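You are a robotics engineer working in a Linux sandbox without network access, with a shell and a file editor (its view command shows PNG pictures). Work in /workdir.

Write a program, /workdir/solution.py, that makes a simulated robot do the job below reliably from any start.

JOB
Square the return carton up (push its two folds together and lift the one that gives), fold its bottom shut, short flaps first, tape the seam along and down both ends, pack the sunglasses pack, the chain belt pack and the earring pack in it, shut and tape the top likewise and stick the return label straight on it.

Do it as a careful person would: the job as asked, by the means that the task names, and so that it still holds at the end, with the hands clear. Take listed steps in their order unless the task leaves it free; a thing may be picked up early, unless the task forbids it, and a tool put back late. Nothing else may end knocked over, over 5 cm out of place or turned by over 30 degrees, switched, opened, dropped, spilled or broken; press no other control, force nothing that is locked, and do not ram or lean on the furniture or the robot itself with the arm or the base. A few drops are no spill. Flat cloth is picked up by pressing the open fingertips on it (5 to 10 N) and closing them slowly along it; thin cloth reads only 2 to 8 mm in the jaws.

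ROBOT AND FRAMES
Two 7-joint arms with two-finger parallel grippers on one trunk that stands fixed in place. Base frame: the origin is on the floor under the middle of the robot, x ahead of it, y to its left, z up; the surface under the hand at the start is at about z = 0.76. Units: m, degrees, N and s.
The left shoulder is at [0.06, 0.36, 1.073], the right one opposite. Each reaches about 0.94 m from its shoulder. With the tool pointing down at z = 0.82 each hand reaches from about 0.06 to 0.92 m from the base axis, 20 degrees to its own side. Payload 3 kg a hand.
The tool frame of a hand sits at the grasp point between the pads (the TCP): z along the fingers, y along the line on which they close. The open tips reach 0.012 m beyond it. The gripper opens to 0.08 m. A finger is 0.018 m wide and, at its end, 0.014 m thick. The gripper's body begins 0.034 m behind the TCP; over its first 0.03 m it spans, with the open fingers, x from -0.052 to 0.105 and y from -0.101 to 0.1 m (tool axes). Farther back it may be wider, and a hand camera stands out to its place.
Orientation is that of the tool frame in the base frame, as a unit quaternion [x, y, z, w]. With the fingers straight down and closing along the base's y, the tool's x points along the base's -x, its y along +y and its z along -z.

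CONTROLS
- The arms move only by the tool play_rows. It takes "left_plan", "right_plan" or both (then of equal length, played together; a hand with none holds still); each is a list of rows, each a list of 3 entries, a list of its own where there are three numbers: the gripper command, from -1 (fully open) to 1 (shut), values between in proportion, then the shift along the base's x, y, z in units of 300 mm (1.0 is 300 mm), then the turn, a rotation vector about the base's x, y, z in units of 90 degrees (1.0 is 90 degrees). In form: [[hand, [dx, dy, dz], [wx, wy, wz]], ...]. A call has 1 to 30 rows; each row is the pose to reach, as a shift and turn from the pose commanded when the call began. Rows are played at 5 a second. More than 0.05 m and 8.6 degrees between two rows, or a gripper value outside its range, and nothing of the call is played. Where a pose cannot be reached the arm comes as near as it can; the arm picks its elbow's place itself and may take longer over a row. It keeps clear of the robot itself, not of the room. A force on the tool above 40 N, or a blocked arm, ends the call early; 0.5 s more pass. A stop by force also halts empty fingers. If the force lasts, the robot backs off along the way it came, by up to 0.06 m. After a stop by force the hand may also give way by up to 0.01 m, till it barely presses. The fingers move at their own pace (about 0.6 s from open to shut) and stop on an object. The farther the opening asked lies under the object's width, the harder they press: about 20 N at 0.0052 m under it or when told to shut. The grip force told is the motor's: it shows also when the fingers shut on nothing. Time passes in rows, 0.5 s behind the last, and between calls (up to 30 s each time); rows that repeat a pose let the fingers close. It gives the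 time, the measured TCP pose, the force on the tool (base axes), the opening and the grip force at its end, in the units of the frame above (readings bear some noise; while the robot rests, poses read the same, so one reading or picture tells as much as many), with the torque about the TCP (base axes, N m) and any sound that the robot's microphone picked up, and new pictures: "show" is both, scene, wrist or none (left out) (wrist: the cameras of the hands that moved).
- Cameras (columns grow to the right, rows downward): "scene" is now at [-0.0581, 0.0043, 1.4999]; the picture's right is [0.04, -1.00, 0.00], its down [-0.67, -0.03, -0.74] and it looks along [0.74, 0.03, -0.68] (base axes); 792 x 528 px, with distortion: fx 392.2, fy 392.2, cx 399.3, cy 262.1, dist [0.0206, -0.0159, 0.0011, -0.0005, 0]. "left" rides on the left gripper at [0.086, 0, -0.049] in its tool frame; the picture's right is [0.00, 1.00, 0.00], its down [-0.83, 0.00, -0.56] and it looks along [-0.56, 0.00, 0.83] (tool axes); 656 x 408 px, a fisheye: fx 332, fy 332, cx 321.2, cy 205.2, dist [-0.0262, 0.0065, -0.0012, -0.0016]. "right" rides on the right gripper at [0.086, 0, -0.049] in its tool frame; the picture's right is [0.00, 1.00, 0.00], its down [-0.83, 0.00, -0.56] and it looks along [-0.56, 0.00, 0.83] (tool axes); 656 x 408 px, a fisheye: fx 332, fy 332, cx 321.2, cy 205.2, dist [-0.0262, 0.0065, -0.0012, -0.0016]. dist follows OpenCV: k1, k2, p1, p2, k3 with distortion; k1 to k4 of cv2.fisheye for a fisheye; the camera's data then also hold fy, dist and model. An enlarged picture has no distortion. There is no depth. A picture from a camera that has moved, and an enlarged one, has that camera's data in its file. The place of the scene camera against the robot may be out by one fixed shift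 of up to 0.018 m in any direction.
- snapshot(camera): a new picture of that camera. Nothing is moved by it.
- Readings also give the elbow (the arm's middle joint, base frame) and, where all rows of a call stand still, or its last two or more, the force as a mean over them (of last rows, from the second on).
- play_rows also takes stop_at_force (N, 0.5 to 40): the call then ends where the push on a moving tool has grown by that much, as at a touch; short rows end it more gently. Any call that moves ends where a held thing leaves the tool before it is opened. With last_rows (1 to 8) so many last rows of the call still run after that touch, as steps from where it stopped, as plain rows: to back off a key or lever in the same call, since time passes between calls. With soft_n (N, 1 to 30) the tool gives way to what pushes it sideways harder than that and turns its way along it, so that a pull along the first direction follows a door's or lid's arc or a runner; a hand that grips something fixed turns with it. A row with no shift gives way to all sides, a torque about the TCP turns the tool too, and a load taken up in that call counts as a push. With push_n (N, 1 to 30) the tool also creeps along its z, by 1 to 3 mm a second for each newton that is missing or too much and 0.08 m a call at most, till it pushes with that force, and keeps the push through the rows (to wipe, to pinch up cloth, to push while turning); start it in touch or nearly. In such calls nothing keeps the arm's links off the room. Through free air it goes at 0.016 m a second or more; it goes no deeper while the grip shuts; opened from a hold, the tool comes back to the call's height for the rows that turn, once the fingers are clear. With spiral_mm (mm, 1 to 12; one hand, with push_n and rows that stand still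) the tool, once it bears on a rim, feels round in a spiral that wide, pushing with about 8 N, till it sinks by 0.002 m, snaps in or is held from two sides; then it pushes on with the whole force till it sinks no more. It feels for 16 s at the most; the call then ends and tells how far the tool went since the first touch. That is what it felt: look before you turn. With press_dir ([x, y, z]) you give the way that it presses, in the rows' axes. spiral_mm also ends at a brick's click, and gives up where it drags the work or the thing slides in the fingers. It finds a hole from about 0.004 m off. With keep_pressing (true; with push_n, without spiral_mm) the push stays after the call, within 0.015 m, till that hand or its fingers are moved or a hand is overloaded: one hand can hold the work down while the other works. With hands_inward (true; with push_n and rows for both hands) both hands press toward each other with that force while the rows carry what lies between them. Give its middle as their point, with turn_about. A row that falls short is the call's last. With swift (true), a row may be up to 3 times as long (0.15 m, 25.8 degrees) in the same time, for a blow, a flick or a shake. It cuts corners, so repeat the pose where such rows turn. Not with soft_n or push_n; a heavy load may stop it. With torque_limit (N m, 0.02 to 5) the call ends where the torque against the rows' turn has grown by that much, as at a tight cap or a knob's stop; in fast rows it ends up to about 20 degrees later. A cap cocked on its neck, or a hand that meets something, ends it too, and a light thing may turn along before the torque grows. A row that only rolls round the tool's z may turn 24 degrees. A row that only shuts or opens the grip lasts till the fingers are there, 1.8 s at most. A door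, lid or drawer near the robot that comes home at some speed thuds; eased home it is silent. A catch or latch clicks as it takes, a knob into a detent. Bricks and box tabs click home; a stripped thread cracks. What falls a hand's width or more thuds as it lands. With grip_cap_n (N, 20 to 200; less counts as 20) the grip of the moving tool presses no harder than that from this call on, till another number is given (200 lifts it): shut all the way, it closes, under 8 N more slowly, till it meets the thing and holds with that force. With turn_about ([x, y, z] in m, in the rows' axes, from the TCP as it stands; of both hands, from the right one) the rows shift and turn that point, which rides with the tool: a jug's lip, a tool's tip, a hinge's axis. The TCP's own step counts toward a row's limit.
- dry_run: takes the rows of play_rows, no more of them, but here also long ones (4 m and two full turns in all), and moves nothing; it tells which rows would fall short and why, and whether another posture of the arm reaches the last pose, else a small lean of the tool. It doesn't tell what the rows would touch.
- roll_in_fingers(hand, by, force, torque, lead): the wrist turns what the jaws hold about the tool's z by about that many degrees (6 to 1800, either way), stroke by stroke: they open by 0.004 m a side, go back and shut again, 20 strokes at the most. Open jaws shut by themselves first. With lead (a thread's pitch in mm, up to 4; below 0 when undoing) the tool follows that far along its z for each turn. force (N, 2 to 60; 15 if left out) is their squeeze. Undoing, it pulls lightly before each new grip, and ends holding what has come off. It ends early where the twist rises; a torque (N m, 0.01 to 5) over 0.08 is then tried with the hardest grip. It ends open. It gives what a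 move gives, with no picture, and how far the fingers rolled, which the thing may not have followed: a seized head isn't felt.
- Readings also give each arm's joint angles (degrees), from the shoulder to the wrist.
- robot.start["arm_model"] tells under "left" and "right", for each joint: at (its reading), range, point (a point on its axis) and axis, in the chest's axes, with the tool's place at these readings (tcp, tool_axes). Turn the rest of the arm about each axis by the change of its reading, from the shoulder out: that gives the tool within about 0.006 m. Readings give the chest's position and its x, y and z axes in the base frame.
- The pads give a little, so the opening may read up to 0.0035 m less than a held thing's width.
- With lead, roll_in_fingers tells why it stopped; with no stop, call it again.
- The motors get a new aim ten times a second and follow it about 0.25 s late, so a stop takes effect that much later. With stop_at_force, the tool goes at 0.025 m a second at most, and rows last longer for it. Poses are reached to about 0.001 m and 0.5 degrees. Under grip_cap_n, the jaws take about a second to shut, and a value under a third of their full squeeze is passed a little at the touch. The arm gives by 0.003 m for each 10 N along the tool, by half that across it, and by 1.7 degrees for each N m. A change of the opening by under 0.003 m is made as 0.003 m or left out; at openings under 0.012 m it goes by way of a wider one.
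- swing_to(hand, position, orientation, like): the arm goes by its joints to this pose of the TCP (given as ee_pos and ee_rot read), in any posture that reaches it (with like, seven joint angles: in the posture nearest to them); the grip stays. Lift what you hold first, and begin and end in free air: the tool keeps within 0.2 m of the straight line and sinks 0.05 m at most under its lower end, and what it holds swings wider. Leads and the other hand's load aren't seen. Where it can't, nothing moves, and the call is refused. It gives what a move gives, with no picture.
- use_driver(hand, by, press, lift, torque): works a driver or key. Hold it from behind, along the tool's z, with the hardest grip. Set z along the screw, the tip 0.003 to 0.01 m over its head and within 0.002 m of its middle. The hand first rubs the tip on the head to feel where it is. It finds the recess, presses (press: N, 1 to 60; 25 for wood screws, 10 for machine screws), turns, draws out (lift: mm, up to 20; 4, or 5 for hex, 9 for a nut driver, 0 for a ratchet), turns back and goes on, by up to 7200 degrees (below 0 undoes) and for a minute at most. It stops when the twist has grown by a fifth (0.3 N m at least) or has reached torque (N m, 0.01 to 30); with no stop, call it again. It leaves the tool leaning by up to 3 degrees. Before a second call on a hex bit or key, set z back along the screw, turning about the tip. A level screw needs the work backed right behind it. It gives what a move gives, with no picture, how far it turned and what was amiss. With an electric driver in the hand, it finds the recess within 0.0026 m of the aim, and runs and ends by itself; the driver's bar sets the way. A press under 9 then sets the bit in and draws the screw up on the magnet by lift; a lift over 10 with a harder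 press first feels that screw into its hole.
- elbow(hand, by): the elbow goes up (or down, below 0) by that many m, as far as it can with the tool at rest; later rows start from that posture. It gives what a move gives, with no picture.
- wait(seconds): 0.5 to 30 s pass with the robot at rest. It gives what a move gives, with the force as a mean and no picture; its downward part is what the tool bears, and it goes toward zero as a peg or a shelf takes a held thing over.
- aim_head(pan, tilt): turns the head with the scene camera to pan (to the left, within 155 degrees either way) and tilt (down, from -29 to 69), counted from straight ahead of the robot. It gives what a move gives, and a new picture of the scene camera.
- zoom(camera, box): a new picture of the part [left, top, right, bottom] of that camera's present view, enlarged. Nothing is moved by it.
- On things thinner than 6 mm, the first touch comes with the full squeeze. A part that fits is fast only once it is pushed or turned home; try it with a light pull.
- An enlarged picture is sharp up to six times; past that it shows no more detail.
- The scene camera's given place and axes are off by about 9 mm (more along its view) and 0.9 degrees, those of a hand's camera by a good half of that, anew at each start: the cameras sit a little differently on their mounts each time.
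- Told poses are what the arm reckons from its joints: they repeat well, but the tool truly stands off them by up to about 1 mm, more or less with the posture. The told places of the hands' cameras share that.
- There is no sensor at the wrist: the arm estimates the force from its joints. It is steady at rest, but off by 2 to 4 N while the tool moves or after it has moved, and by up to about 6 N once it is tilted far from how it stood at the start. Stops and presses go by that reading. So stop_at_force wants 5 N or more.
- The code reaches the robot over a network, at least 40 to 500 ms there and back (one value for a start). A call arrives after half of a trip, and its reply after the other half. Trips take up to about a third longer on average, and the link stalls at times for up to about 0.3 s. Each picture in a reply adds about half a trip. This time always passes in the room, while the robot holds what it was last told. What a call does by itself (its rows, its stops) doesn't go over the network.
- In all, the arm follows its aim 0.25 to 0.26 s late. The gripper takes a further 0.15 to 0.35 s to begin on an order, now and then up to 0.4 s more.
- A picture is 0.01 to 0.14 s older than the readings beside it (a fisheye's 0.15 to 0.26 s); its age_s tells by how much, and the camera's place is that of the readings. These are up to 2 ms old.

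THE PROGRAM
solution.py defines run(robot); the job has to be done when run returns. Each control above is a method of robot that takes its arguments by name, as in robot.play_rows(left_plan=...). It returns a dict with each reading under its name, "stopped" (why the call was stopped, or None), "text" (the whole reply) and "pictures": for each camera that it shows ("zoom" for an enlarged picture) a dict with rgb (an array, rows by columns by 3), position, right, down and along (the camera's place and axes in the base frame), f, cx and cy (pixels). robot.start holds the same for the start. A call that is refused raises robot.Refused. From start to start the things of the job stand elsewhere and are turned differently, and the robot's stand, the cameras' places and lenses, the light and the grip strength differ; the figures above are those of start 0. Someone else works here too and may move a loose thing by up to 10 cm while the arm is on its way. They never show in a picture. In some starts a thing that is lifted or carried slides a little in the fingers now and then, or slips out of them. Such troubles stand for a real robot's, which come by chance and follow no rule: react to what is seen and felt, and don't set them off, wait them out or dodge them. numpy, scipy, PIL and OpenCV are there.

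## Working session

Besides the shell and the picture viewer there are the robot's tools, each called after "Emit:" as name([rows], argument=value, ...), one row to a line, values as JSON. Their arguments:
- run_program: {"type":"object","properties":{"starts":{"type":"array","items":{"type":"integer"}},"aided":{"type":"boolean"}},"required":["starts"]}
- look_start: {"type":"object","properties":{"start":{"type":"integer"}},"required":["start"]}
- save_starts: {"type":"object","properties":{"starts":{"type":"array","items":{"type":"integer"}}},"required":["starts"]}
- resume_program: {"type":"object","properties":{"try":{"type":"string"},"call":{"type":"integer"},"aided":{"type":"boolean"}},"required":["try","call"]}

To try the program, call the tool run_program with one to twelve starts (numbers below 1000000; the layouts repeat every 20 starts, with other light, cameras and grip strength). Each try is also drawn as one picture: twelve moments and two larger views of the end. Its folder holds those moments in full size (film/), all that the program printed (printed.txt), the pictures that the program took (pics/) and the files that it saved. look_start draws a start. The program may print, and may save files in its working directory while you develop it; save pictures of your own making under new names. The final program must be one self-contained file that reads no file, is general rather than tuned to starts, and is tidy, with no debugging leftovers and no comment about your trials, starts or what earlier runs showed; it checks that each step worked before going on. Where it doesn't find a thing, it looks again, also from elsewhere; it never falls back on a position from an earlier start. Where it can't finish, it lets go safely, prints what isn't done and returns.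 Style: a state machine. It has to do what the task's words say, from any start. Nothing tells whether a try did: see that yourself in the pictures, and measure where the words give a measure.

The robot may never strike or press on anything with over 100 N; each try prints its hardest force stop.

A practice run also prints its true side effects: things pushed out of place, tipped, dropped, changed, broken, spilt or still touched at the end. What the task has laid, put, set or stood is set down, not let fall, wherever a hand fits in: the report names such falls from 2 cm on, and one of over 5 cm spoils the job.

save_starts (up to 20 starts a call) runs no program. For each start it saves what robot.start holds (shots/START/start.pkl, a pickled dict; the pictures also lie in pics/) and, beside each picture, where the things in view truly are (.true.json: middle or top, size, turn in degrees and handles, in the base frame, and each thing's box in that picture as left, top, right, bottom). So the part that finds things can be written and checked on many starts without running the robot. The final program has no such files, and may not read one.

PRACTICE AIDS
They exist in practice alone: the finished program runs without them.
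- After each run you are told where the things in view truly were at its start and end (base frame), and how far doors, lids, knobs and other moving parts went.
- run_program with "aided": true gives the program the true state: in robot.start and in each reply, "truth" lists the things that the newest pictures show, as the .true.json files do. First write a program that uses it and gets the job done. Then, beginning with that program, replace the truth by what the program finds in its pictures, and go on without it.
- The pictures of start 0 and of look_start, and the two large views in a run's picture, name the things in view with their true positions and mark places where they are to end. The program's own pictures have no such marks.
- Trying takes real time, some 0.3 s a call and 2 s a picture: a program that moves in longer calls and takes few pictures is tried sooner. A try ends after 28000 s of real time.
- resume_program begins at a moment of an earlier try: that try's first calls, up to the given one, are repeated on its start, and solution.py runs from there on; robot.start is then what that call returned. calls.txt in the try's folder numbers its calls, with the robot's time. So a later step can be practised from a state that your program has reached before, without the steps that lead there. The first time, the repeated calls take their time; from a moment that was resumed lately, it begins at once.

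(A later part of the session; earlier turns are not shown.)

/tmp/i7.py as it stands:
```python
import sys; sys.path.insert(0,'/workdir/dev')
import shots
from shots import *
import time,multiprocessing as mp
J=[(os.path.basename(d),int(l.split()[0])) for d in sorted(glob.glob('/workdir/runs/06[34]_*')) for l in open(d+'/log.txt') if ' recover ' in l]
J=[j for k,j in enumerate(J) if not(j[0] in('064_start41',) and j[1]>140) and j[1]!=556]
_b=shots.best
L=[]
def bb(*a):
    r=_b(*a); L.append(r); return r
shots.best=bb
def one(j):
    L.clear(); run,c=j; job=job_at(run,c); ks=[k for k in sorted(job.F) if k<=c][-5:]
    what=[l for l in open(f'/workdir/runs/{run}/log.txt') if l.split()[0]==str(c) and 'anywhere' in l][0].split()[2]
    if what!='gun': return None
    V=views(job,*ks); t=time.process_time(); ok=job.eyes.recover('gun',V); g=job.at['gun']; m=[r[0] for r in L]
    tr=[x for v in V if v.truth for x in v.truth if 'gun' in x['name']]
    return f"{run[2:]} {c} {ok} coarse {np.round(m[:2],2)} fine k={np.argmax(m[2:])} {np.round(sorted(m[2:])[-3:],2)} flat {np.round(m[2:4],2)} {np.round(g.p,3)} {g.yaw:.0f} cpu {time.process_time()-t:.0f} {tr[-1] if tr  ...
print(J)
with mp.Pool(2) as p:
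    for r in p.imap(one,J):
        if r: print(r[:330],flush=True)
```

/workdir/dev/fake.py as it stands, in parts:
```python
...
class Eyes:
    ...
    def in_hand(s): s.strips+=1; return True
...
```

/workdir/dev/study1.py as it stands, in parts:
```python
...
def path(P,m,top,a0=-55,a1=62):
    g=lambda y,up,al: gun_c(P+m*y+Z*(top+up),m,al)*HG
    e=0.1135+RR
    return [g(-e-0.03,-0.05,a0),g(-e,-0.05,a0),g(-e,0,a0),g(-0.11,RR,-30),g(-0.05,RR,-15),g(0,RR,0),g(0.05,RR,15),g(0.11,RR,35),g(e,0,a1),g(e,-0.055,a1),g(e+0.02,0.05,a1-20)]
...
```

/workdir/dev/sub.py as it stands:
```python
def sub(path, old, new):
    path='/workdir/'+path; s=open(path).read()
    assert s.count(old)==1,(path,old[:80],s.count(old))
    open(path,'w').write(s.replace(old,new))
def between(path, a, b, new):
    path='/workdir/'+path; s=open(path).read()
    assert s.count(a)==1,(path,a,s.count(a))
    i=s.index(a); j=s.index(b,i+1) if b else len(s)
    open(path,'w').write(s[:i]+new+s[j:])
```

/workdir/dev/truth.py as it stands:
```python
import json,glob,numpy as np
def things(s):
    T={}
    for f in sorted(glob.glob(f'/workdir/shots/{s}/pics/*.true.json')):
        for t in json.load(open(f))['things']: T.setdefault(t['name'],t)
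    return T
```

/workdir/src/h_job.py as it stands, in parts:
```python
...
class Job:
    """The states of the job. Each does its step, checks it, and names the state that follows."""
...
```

```bash
cd /workdir; cat dev/fake.py; cat dev/devrun.py; cat dev/mk.sh dev/brief.sh
```

```text
"""kinematic dry run of the whole job on a layout"""
import sys,pickle,os,time
sys.path.insert(0,'/workdir/dev')
from truth import things
os.chdir('/tmp')
exec(compile(''.join(open('/workdir/src/'+f).read() for f in sorted(os.listdir('/workdir/src'))),'/tmp/all.py','exec'))
LOW=int(os.environ.get('LOW',12))
class Fake:
    class Refused(Exception): pass
    def __init__(s,n):
        s.start=pickle.load(open(f'/workdir/shots/{n}/start.pkl','rb')); s.r=dict(s.start); s.r['text']=''
        s.C={h:Chain(s.start['arm_model'][h],np.array([0,0,1.073])) for h in SIDES}
        s.q={h:np.radians(s.start[h+'_joint angles']) for h in SIDES}; s.t=0; s.low=(99,''); s.n=0; s.cmd={}
        s.out()
        for h in SIDES: s.cmd[h]=s.pose(h)
        s.start={**s.start,**s.r}
    def pose(s,h):
        p,R=s.C[h].forward(s.q[h][None])[:2]; return Pose(p[0],R[0])
    def out(s):
        s.r=dict(s.r); s.n+=1
        for h in SIDES:
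            P=s.pose(h); s.r[h+'_ee_pos']=P.p; s.r[h+'_ee_rot']=Rot.from_matrix(P.R).as_quat(); s.r[h+'_joint angles']=np.degrees(s.q[h]); s.r[h+'_gripper_force']=20
        s.r['time']=s.t
        return s.r
    def check(s):
        for h in SIDES:
            c=s.C[h].comfort(s.q[h][None])[0]; s.low=min(s.low,(c.min(),h[0]+'J64stb'[c.argmin()]))
        b=[s.C[h].balls(s.q[h][None]) for h in SIDES]
        s.low=min(s.low,(500*s.C['left'].room(*b,slice(2,None),slice(2,None))[0]-5,'arms'))
    def wait(s,seconds): return s.out()
    def play_rows(s,left_plan=None,right_plan=None,**k):
        plans={h:p for h,p in zip(SIDES,(left_plan,right_plan)) if p}; c0=dict(s.cmd)
        for i in range(len(next(iter(plans.values())))):
            for h,p in plans.items():
                s.cmd[h]=Pose(c0[h].p+0.3*np.array(p[i][1]),Rot.from_rotvec(np.array(p[i][2])*math.pi/2).as_matrix()@c0[h].R)
                s.q[h]=s.C[h].solve(s.q[h][None],s.cmd[h],3)[0][0]
            s.check(); s.t+=0.2
        s.t+=0.9
        return s.out()
    def swing_to(s,hand,position,orientation,like):
        s.t+=1.5+np.abs(np.radians(like)-s.q[hand]).max()/0.9
        s.q[hand]=np.radians(like); s.cmd[hand]=s.pose(hand); return s.out()
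class Sh:
    def __init__(s,pose): s.pose=pose
class Eyes:
    def __init__(s,arms): s.T=things(N%20); s.at={}; s.sizes=dict(PACKS); s.rim=RIM['bottom']; s.skew=0; s.angles=np.zeros(4); s.strips=0; s.rng=np.random.default_rng(N); s.moved=set(); s.arms=arms
    def glance(s,*h): return []
    def take(s,*a): return []
    def calibrate(s,v): pass
    def accept(s,name,shape): s.at[name]=shape.pose
    def look(s,name,flaps=()):
        if N>=20 and name not in s.moved and s.rng.random()<.3:
            s.moved.add(name); s.at[name]=s.at[name].shifted(heading(s.rng.uniform(0,360))*s.rng.uniform(.03,float(os.environ.get('MOVE',.06))))
        return 1
    def locate(s,*a): return 1
    def nearby(s,*a): return (s.rim<.15,None)
    def in_hand(s): s.strips+=1; return True
    def taped(s,spots,v): return np.array([1]*5+[s.strips%2==0]*2,bool)
    def inside(s,name,v): return JOB.slot
    def paper(s,*a): return np.zeros(3)
    def anywhere(s,name,*a):
        if name=='flat carton': c=s.T['return carton']; b=placed(*(np.array(c['centre'])+0.08*heading(c['yaw']))[:2],c['yaw'])
        elif name=='gun': g=s.T.get('blue tape gun') or dict(centre=s.at['flat carton'].p+[0.06,-0.31,0],yaw=12); b=placed(*g['centre'][:2],g['yaw'],TABLE+GUN_HEIGHT)
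        elif name=='label': p=s.T['return label']; b=placed(*p['centre'][:2],p['yaw']+90,TABLE+FEEDER)
        else: p=s.T[name+' pack']; b=placed(*p['centre'][:2],p['yaw']+90)
        return 1,Sh(b)
_route=Arms.route; _unload=Job.unload
def unload(self,h):
    if 'carton' in self.at: self.slot=int(round((self.box.inv()*self.arms.aim[h].p)[0]/.07))
    _unload(self,h)
Job.unload=unload
def one(n):
    global N,JOB; N=n; R=Fake(n%20); job=JOB=Job(R); state='survey'; o=[]; misses=[]; seq=[]
    def route(self,h,posture):
        r=_route(self,h,posture); misses.append(r[0]); return r
    Arms.route=route; t0=time.time()
    while state and len(seq)<80:
        R.low=(99,''); s0=state; misses.clear(); seq.append(state)
        try: state=getattr(job,state)()
        except Trouble as e:
            import traceback; o.append(f'{s0}.{job.end[0]} FAIL {e} '+'>'.join(f'{f.name}:{f.lineno}' for f in traceback.extract_tb(e.__traceback__)[1:4]))
            if sum('FAIL' in k for k in o)>1: break
            job.interrupted,state=job.interrupted if state=='review' else state,'review'
        if R.low[0]<LOW or min(misses,default=0)<-0.01: o.append(f'{s0}.{job.end[0]} '+(f'{R.low[0]:.0f}{R.low[1]}' if R.low[0]<LOW else '')+(f' m{min(misses)*100:.0f}' if min(misses,default=0)<-0.01 else ''))
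    if os.environ.get('SAY'): o.append(' '.join(seq))
    if os.environ.get('ONLY'): o=[k for k in o if 'FAIL' in k or k.startswith(tuple(os.environ['ONLY'].split()))]
    return f'{n:2d} t={R.t:.0f} n={R.n} s={len(seq)} cpu={time.time()-t0:.0f} '+' | '.join(o)
if __name__=='__main__':
    import multiprocessing as mp
    with mp.Pool(2) as p:
        for l in p.imap(one,[int(a) for a in sys.argv[1:]] or range(20)): print(l,flush=True)


import pickle, time as _time, traceback
_T0 = _time.time()
_LOG = open('log.txt', 'w', buffering=1); _print = print; _JOINTS = open('joints.txt', 'w', buffering=1)
def print(*a, **k):
    k.pop('file', None); _print(*a, file=_LOG, **k)
    if str(a[0]).startswith(('Trouble', 'Not done')): _print(*(str(x)[:110] for x in a))
TRUTH, NEW, HOOK = {}, {}, {}
def short(T):
    d = {k.replace(' flap','').replace('bottom','b').replace('top','t').replace(' wall','W').replace('left','L').replace('right','R').replace('front','F').replace('back','B').replace(' ',''): t['now'] for k, t in T.items() if 'now' in t}
    return ' '.join(f'{k}={d[k]:.0f}' for k in sorted(d) if abs(d[k]) > 2.5 and k not in ('BW', 'RW') and (k == 'LW' or k[1] == JOB.end[0]))
def versus(name, pose):
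    key = {'flat carton': 'return carton', 'carton': 'return carton', 'gun': 'blue tape gun', 'label': 'return label'}.get(name, name + ' pack')
    if key not in NEW: return ''
    c = NEW[key]; P = np.array(c['centre']); yaw = c['yaw'] + 90 * (name in PACKS or name == 'label'); extra = f" tilt {c['tilt']}" * bool(c['tilt'] and name != 'carton')
    if name == 'flat carton': P = P + 0.08 * heading(yaw)
    if name == 'carton':
        s = 1 if heading(yaw + 90) @ (pose.p - P) > 0 else -1
        P = P + 0.08175 * heading(yaw + s * TRUTH.get('left wall', {'now': 90})['now']); extra = ' ' + short(NEW)
    return f"err {np.round((pose.p - P)[:2] * 1000, 1)} {wrap(pose.yaw - yaw, 180):.1f}{extra}"
class Counted:
    def __init__(self, robot, n): self.r, self.n, self.start, self.Refused = robot, n, robot.start, robot.Refused
    def __getattr__(self, k):
        def f(**kw):
            self.n += 1
            try: r = getattr(self.r, k)(**kw)
            except self.Refused as e: self.n -= 1; print('   refused', k, str(e)[:80]); raise
            if k in ('play_rows', 'swing_to'): NEW.clear()
            new = {t['name'].replace('return carton ', ''): t for t in r.get('truth') or []}
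            if k in ('zoom', 'snapshot'): NEW.update(new); TRUTH.update(new)
            if 'time' in r: _print(self.n, k, r['time'], *(f"| {h[0]} {np.round(r[h + '_ee_pos'], 3)} F{r[h + '_ft_force']} o{r[h + '_opening'] * 1000:.1f}/{r[h + '_gripper_force']:.0f} q{r[h + '_joint angles']}" for h in SIDES), r.get('heard') or '', file=_JOINTS)
            if r.get('stopped'): print('   ! stopped', self.n, k, str(r['stopped'])[:150])
            if k in ('zoom', 'snapshot'): pickle.dump(({a: b for a, b in {**JOB.arms.last, **r}.items() if a not in ('pictures', 'text')}, {c: {a: b for a, b in p.items() if a != 'rgb'} for c, p in r['pictures'].items()}), open(f'shot_{self.n:03d}.pkl', 'wb'))
            return r
        return f
def spy(cls, name, say):
    old = getattr(cls, name)
    def new(self, *a, **k):
        was = dict(JOB.at); t = _time.process_time(); r = old(self, *a, **k)
        print(f'    {JOB.arms.robot.n} {name}', say(self, r, was, *a), *[f'cpu {_time.process_time() - t:.0f}'] * (_time.process_time() - t > 5)); return r
    setattr(cls, name, new)
_nearby = Eyes.nearby
def nearby(self, name, views):
    self.seen = _nearby(self, name, views); return self.seen
Eyes.nearby = nearby
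def say_locate(E, r, was, name, *a):
    m, s = E.__dict__.pop('seen'); p = s.pose
    return (f"{name} {m:.2f}{'' if r else ' NO'} {np.round(p.p[:2], 3)} {p.yaw:.0f} off {np.round((p.p - was[name].p)[:2] * 1000)} {wrap(p.yaw - was[name].yaw):.0f} "
            + (f'{np.round(s.values[3:]).astype(int)} ' if name == 'carton' else '') + versus(name, p))
spy(Eyes, 'locate', say_locate)
spy(Eyes, 'anywhere', lambda E, r, was, name, *a: f"{name} {r[0]:.2f} {np.round(r[1].pose.p, 3)} {r[1].pose.yaw:.0f} {versus(name, r[1].pose)}")
spy(Eyes, 'calibrate', lambda E, r, was, *a: ' '.join(f'{n[:4]} {versus(n, p)}' for n, p in E.at.items()))
for _n in ('taped', 'inside', 'paper', 'recover'): spy(Eyes, _n, lambda E, r, was, *a: f"{np.round(r * 1, 4) if r is not None else r} {E.__dict__.pop('said', '')}")
_best = best
def best(*a):
    r = _best(*a); JOB.eyes.said = f'{r[0]:.2f} {np.round(r[1].values[:3], 3)}'; return r
def dump(job, state, n):
    d = {k: v for k, v in job.__dict__.items() if k not in ('arms', 'eyes')}
    a = {k: job.arms.__dict__[k] for k in ('aim', 'load', 'obstacles')}
    e = {k: v for k, v in job.eyes.__dict__.items() if k not in ('arms', 'scene', 'seen')}
    class P(pickle.Pickler):
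        def persistent_id(self, o): return ('Pose', o.__dict__) if isinstance(o, Pose) else ('Carried', tuple(o)) if isinstance(o, Carried) else None
    with open(f'state_{n}.pkl', 'wb') as f: P(f).dump((state, d, a, e, job.arms.robot.start0))
def undump(path):
    class U(pickle.Unpickler):
        def persistent_load(self, pid):
            if pid[0] == 'Carried': return Carried(*pid[1])
            o = object.__new__(Pose); o.__dict__.update(pid[1]); return o
    return U(open(path, 'rb')).load()
STATES = 'survey review give_up make_room square check_square align turn_round flip check_flip fold_short fold_long spread hold_shut run_gun check_gun fetch_gun right_gun check_tape pack peel stick smooth check_label'.split()
def logged(state):
    old = getattr(Job, state)
    def new(job):
        R = job.arms.robot
        if FIRST: return FIRST.pop()
        print(f"== {state} call {R.n} t={job.arms.last['time']} rt={_time.time() - _T0:.0f}"); dump(job, state, R.n)
        if state in STOP.split() and R.n > R.n0: return None
        try: return HOOK.get(state, old)(job)
        except (Trouble, R.Refused) as e: print('   at', '>'.join(f'{f.name}:{f.lineno}' for f in traceback.extract_tb(e.__traceback__)[1:5])); raise
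        except Exception as e: traceback.print_exc(limit=-4, file=_LOG); _print('FAILED in', state, repr(e)[:150])
    setattr(Job, state, new)
for _n in STATES: logged(_n)
_run, _init, FIRST = run, Job.__init__, []
def run(robot):
    n, saved = 0, None
    if RESUME:
        state, *saved, start0 = undump(RESUME); n = int(RESUME.split('_')[-1][:-4]); FIRST.append(START or state)
    else:
        scene = robot.start['pictures']['scene']
        start0 = {**{k: robot.start[k] for k in ('arm_model', 'chest position')}, 'pictures': {'scene': {**scene, 'rgb': np.zeros((*scene['rgb'].shape[:2], 0))}}}
    R = Counted(robot, n); R.n0 = n; R.start0 = start0; R.start = {**robot.start, **start0}
    def init(job, robot):
        global JOB
        JOB = job; _init(job, robot)
        if saved:
            job.__dict__.update(saved[0]); job.arms.__dict__.update(saved[1]); job.eyes.__dict__.update(saved[2]); job.at = job.eyes.at
    Job.__init__ = init
    _run(R)
    print('== END', JOB.todo, f"call {R.n} t={JOB.arms.last['time']} rt={_time.time() - _T0:.0f}")
#!/bin/bash
# mk.sh RESUME_PKL STOP [START] [extra.py]
cd /workdir
{ cat src/*.py dev/devrun.py
echo "RESUME='$1'; STOP='$2'; START='$3'"; [ -n "$4" ] && cat $4; } > solution.py
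python3 -m py_compile solution.py
#!/bin/bash
# brief.sh RUNPREFIX: troubles, weak fits and state sequence
for d in /workdir/runs/$1*; do echo "## $(basename $d) $(tail -1 $d/log.txt | cut -c1-150)"
grep "^==" $d/log.txt | awk '{print $2}' | sed 's/check_gun//; s/check_square//; s/check_flip//; s/check_tape//; s/hold_shut/h/; s/run_gun/G/; s/turn_round/t/; s/fold_long/fl/; s/fold_short/fs/; s/make_room/mr/; s/spread/sp/; s/check_label/cl/' | grep . | tr '\n' ' '; echo
grep -v "^==" $d/log.txt | sed 's/^ *//' | python3 -c "
import sys,re
for l in sys.stdin:
    m=re.match(r'\d+ (locate|anywhere) .*? (0\.\d\d)',l); e=re.search(r'err \[ *(\S+) +(\S+?) *\] (\S+)',l); o=re.search(r'off \[ *(\S+) +(\S+?) *\] (\S+)',l)
    if m and float(m[2])>=${2:-0.38} and not (e and (max(abs(float(e[1])),abs(float(e[2])))>3.5 or abs(float(e[3]))>2.5)) and not (o and (max(abs(float(o[1])),abs(float(o[2])))>12 or abs(float(o[3]))>14)) and 'tilt' not in l: continue
    if re.match(r'\d+ (calibrate|in_hand 1 0\.[3-9]|taped \[1 1 1 1 1 (0 0|1 1)\]|inside -?\d)',l) or l.startswith('refused swing_to it found no way'): continue
    print('  ',l.rstrip()[:135])
" | head -${3:-25}; done
```

```bash
cd /workdir; cat src/c_arms.py
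```

```text
class Arms:
    """Moves the hands: along given ways by rows, and from one way to the next by planned swings."""

    PARKED = np.radians([-10, -25, 0, 115, 0, 90, 0])
    WORTH = (-190, 10, 30, 60), (-590, 11, 33, 36)

    def __init__(self, robot):
        self.robot, self.last = robot, robot.start
        chest = np.array(robot.start["chest position"])
        self.chains = {h: Chain(robot.start["arm_model"][h], chest) for h in SIDES}
        self.aim = {h: self.pose(h).opened(min(0.08, self.opening(h))) for h in SIDES}
        self.load = {h: np.zeros((0, 3)) for h in SIDES}
        self.obstacles = {}

    def pose(self, h):
        return Pose(self.last[h + "_ee_pos"], Rot.from_quat(self.last[h + "_ee_rot"]).as_matrix())

    def joints(self, h):
        return np.radians(self.last[h + "_joint angles"])

    def opening(self, h):
        return self.last[h + "_opening"]

    def holds(self, h):
        return self.last[h + "_gripper_force"] > 3 and self.opening(h) > 0.00015

    def call(self, control, **arguments):
        self.last = {**self.last, "stopped": None, **getattr(self.robot, control)(**arguments)}
        if self.last["stopped"]:
            self.settle(*SIDES)
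        return self.last

    def settle(self, *hands):
        for h in hands:
            self.aim[h] = self.pose(h).opened(self.aim[h].jaws)

    def move(self, left=None, right=None, step=0.045, spin=8.0, hold=0, feel=False, **options):
        """Leads one hand or both through poses. With feel, a stop is told (False) and is no trouble."""
        ways = {h: w if isinstance(w, list) else [w] for h, w in zip(SIDES, (left, right)) if w is not None}
        rows = {h: [self.aim[h]] for h in ways}
        for leg in range(max(map(len, ways.values()))):
            goals = {h: w[min(leg, len(w) - 1)] for h, w in ways.items()}
            count = max(len(refine([rows[h][-1], goals[h]], step, spin)) - 1 for h in ways)
            for h, goal in goals.items():
                start = rows[h][-1]
                goal = goal.opened(start.jaws) if goal.jaws is None else goal
                rows[h] += [start.toward(goal, (k + 1) / count) for k in range(count)]
        rows = {h: r[1:] + r[-1:] * hold for h, r in rows.items()}
        total = len(next(iter(rows.values())))
        calls = math.ceil(total / 30)
        for c in range(calls):
            part = {h: r[c * total // calls:(c + 1) * total // calls] for h, r in rows.items()}
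            self.call("play_rows", **{h + "_plan": [self.row(h, q) for q in r] for h, r in part.items()}, **options)
            self.aim.update({h: r[-1] for h, r in part.items()})
            short = [h for h in ways if not self.aim[h].near(self.pose(h), 0.018, 6)]
            if self.last["stopped"] or short:
                self.settle(*ways)
                if feel and self.last["stopped"]:
                    return False
                raise Trouble(self.last["stopped"] or f"the {short[0]} hand fell short")
        return True

    def row(self, h, q):
        w = Rot.from_matrix(q.R @ self.aim[h].R.T).as_rotvec() / (math.pi / 2)
        return [float(np.clip(1 - q.jaws / 0.04, -1, 1)), ((q.p - self.aim[h].p) / 0.3).tolist(), w.tolist()]

    def grip(self, hold=0, **jaws):
        self.move(**{h: self.aim[h].opened(j) for h, j in jaws.items()}, hold=hold)

    def postures(self, h, ways):
        """The best few ways to do one of the given ways: (comfort, index of the way, postures along it)."""
        chain, found = self.chains[h], []
        for index, way in enumerate(ways):
            track, worst = chain.follow(np.r_[[self.joints(h)], chain.seeds(way[0])], way)
            if len(worst):
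                ease = worst.min(1)
                if "flaps" in self.obstacles:
                    links = chain.balls(track.reshape(-1, 7))[:, 4:10].reshape(len(track), -1, 6, 3)
                    ease = np.minimum(ease, 10 + 1000 * (distance(links, [self.obstacles["flaps"]]) - chain.RADII[4:10]).min((0, 2)))
                rank = np.interp(ease, *self.WORTH) - 1.5 * np.abs(track[0] - self.joints(h)).sum(1)
                found += [(rank[k], ease[k], index, track[:, k]) for k in np.argsort(-rank)[:8]]
        return sorted(found, key=lambda f: -f[0])[:12]

    def plan(self, **ways):
        """Postures for one hand or both, each given a list of ways to choose from; gives their comfort too."""
        chain, options = self.chains["left"], {}
        for h in SIDES:
            found = self.postures(h, ways[h]) if h in ways else [(99, 99, None, self.joints(h)[None])]
            options[h] = [(*f, self.chains[h].balls(f[3][np.linspace(0, len(f[3]) - 1, 8).round().astype(int)]))
                          for f in found]
        best = (-math.inf, -math.inf, None)
        for left, right in itertools.product(*options.values()):
            room = 500 * chain.room(left[4], right[4], slice(2, None), slice(2, None)).min() - 5
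            rank = min(left[0], right[0], np.interp(room, *self.WORTH)) + 0.05 * (left[0] + right[0])
            if rank > best[0]:
                choice = {h: (f[2], f[3][0]) for h, f in zip(SIDES, (left, right)) if h in ways}
                best = (rank, min(left[1], right[1], room), choice)
        return best[1:]

    def first(self, choices, enough=10):
        """The first of these choices of ways that is comfortable enough; failing that, the most comfortable one."""
        tried = []
        for choice in choices:
            tried.append((self.plan(**choice)[0], choice))
            if tried[-1][0] >= enough:
                break
        return max(tried, key=lambda t: t[0])[1]

    def bring(self, **ways):
        """Takes the hands to where their ways begin, and tells for each which of its ways it is to go."""
        _, choice = self.plan(**ways)
        if choice is None:
            raise Trouble("a pose is out of reach")
        chosen = {h: ways[h][index] for h, (index, _) in choice.items()}
        jaws = {h: w[0].jaws for h, w in chosen.items() if w[0].jaws not in (None, self.aim[h].jaws)}
        self.go(**{h: posture for h, (_, posture) in choice.items()})
        self.move(**{h: w[0] for h, w in chosen.items()}, hold=2 if jaws else 0)
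        return chosen

    def park(self, *hands):
        self.go(**{h: self.PARKED for h in hands})

    def go(self, **postures):
        """Swings the arms to these postures, first the one whose way is free."""
        while postures:
            routes = {h: self.route(h, q) for h, q in postures.items()}
            free = {h: routes[h][0] + min(0, self.apart(h, q[None])[0] - 0.05) for h, q in postures.items()}
            h = max(free, key=free.get)
            other = SIDES[h == "left"]
            if free[h] < -0.015 and other in postures and np.abs(self.joints(other) - self.PARKED).max() > 0.1:
                h, routes[other] = other, self.route(other, self.PARKED)
            else:
                del postures[h]
            for q in routes[h][1]:
                self.swing(h, q)

    def apart(self, h, q):
        """The room between one arm in these postures and the other as it stands."""
        chain, other = self.chains[h], SIDES[h == "left"]
        return chain.room(chain.balls(q), self.chains[other].balls(self.joints(other)[None]), slice(2, None))

    def clearance(self, h, q):
        chain = self.chains[h]
        balls = chain.balls(q)
        room = np.minimum(self.apart(h, q) - 0.04, chain.comfort(q)[:, [3, 5]].min(1) / 500 + 0.03)
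        p, R = chain.forward(q)[:2]
        balls = np.concatenate([balls, p[:, None] + self.load[h] @ R.transpose(0, 2, 1)], 1)
        radii = np.r_[chain.RADII, [0.025] * len(self.load[h])]
        return np.minimum(room, (distance(balls[:, 3:], self.obstacles.values()) - radii[3:]).min(1))

    def route(self, h, posture):
        """Postures to swing through so that nothing is touched, and by how much that is missed (0: not at all)."""
        chain, start = self.chains[h], self.joints(h)

        def raised(q, lift):
            pose = chain.pose(q)
            inward = unit((chain.shoulder - pose.p) * (X + Y)) * lift * 0.4
            outward = np.linalg.norm((chain.shoulder - pose.p)[:2]) < 0.5
            return [chain.solve(q[None], pose.shifted(Z * lift + (0 if outward else inward)), 10)[0][0]] if lift else []

        def miss(stops):
            q = np.concatenate([np.linspace(a, b, 12) for a, b in zip([start, *stops], [*stops, posture])])
            room, places = self.clearance(h, q), chain.forward(q)[0]
            ends = [room[k] + 0.15 * np.linalg.norm(places - places[k], axis=1) for k in (0, -1)]
            lack = np.minimum(0.0, room - np.minimum(0.04, np.minimum(*ends)) + 0.008)
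            return lack.min() + lack.mean()

        def bridged(lift):
            a, b = (raised(q, lift)[0] for q in (start, posture))
            ends = chain.pose(a).p, chain.pose(b).p
            between = [chain.solve(q[None], Pose(p, chain.pose(q).R), 8)[0][0]
                       for q, p in zip(np.linspace(a, b, 4)[1:3], np.linspace(*ends, 4)[1:3])]
            return [a, *between, b]

        lifts = (0, 0), (0, 0.1), (0.1, 0), (0.1, 0.1), (0.2, 0.2), (0.3, 0.3)
        stops = max([*([*raised(start, first), *raised(posture, last)] for first, last in lifts), bridged(0.1), bridged(0.2)],
                    key=lambda s: miss(s) - 0.001 * len(s))
        best, chance = miss(stops), np.random.default_rng(0)
        if best < -0.004:
            stops = np.array(max(bridged(0.1), bridged(0.2), key=miss))
            best = miss(stops)
            for size in np.tile([0.08, 0.2, 0.4], 150):
                step = chance.normal(0, size, (4, 7)) * (chance.random((4, 1)) < 0.5) * (chance.random(7) < 0.5)
                trial = np.clip(stops + step, *(chain.limits + [0.1, -0.1]).T)
                if miss(trial) > best + 0.0005:
                    best, stops = miss(trial), trial
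                if best > -0.002:
                    break
        return best, [*stops, posture]

    def swing(self, h, posture, splits=2):
        chain, start = self.chains[h], self.joints(h)
        p, R = chain.forward(np.linspace(start, posture, 9))[:2]
        if np.abs(posture - start).max() < 0.02:
            return
        bent = np.linalg.norm(p - np.linspace(p[0], p[-1], 9), axis=1).max() > 0.17
        if not splits or not (bent or p[:, 2].min() < min(p[0, 2], p[-1, 2]) - 0.04):
            try:
                self.call("swing_to", hand=h, position=p[-1].tolist(), like=np.degrees(posture).tolist(),
                          orientation=Rot.from_matrix(R[-1]).as_quat().tolist())
            except self.robot.Refused:
                if not splits:
                    if self.apart(h, np.linspace(start, posture, 9)).min() < 0.02:
                        raise Trouble("the arms are in each other's way") from None
                    self.move(**{h: [Pose(*pose) for pose in zip(p[2::2], R[2::2])]}, step=0.03)
                    return
            else:
                self.settle(h)
                if self.last["stopped"]:
                    raise Trouble(self.last["stopped"])
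                return
        self.swing(h, (start + posture) / 2, splits - 1)
        self.swing(h, posture, splits - 1)
```

```bash
cd /workdir; python3 - <<'EOF'
import sys; sys.path.insert(0,'dev')
from sub import *
sub('dev/fake.py',"    def in_hand(s): s.strips+=1; return True\n","")
sub('dev/fake.py',"Job.unload=unload\n","Job.unload=unload\n_rg=Job.run_gun\ndef rg(self):\n    r=_rg(self); self.eyes.strips+=1; return r\nJob.run_gun=rg\n")
EOF
export OMP_NUM_THREADS=1; LOW=3 timeout 570 python3 dev/fake.py 10 11 13 14 16 18 19 1 2>&1 | cut -c1-300
```

```text
10 t=926 n=356 s=44 cpu=15 stick.t 1arms
11 t=938 n=367 s=44 cpu=15 stick.t 1arms
13 t=958 n=369 s=44 cpu=14 stick.t 1arms
14 t=965 n=373 s=45 cpu=15 stick.t 1arms
16 t=939 n=363 s=43 cpu=14 stick.t 1arms
18 t=926 n=359 s=43 cpu=14 stick.t 1arms
19 t=946 n=371 s=45 cpu=15 stick.t 1arms
 1 t=995 n=389 s=46 cpu=15 run_gun.b 3r6 | run_gun.b 3r6 | stick.t 1arms
```

```bash
cd /workdir; dev/mk.sh "" "" ""; rm -rf /tmp/src_065; cp -r src /tmp/src_065
```

```text
(no output)
```

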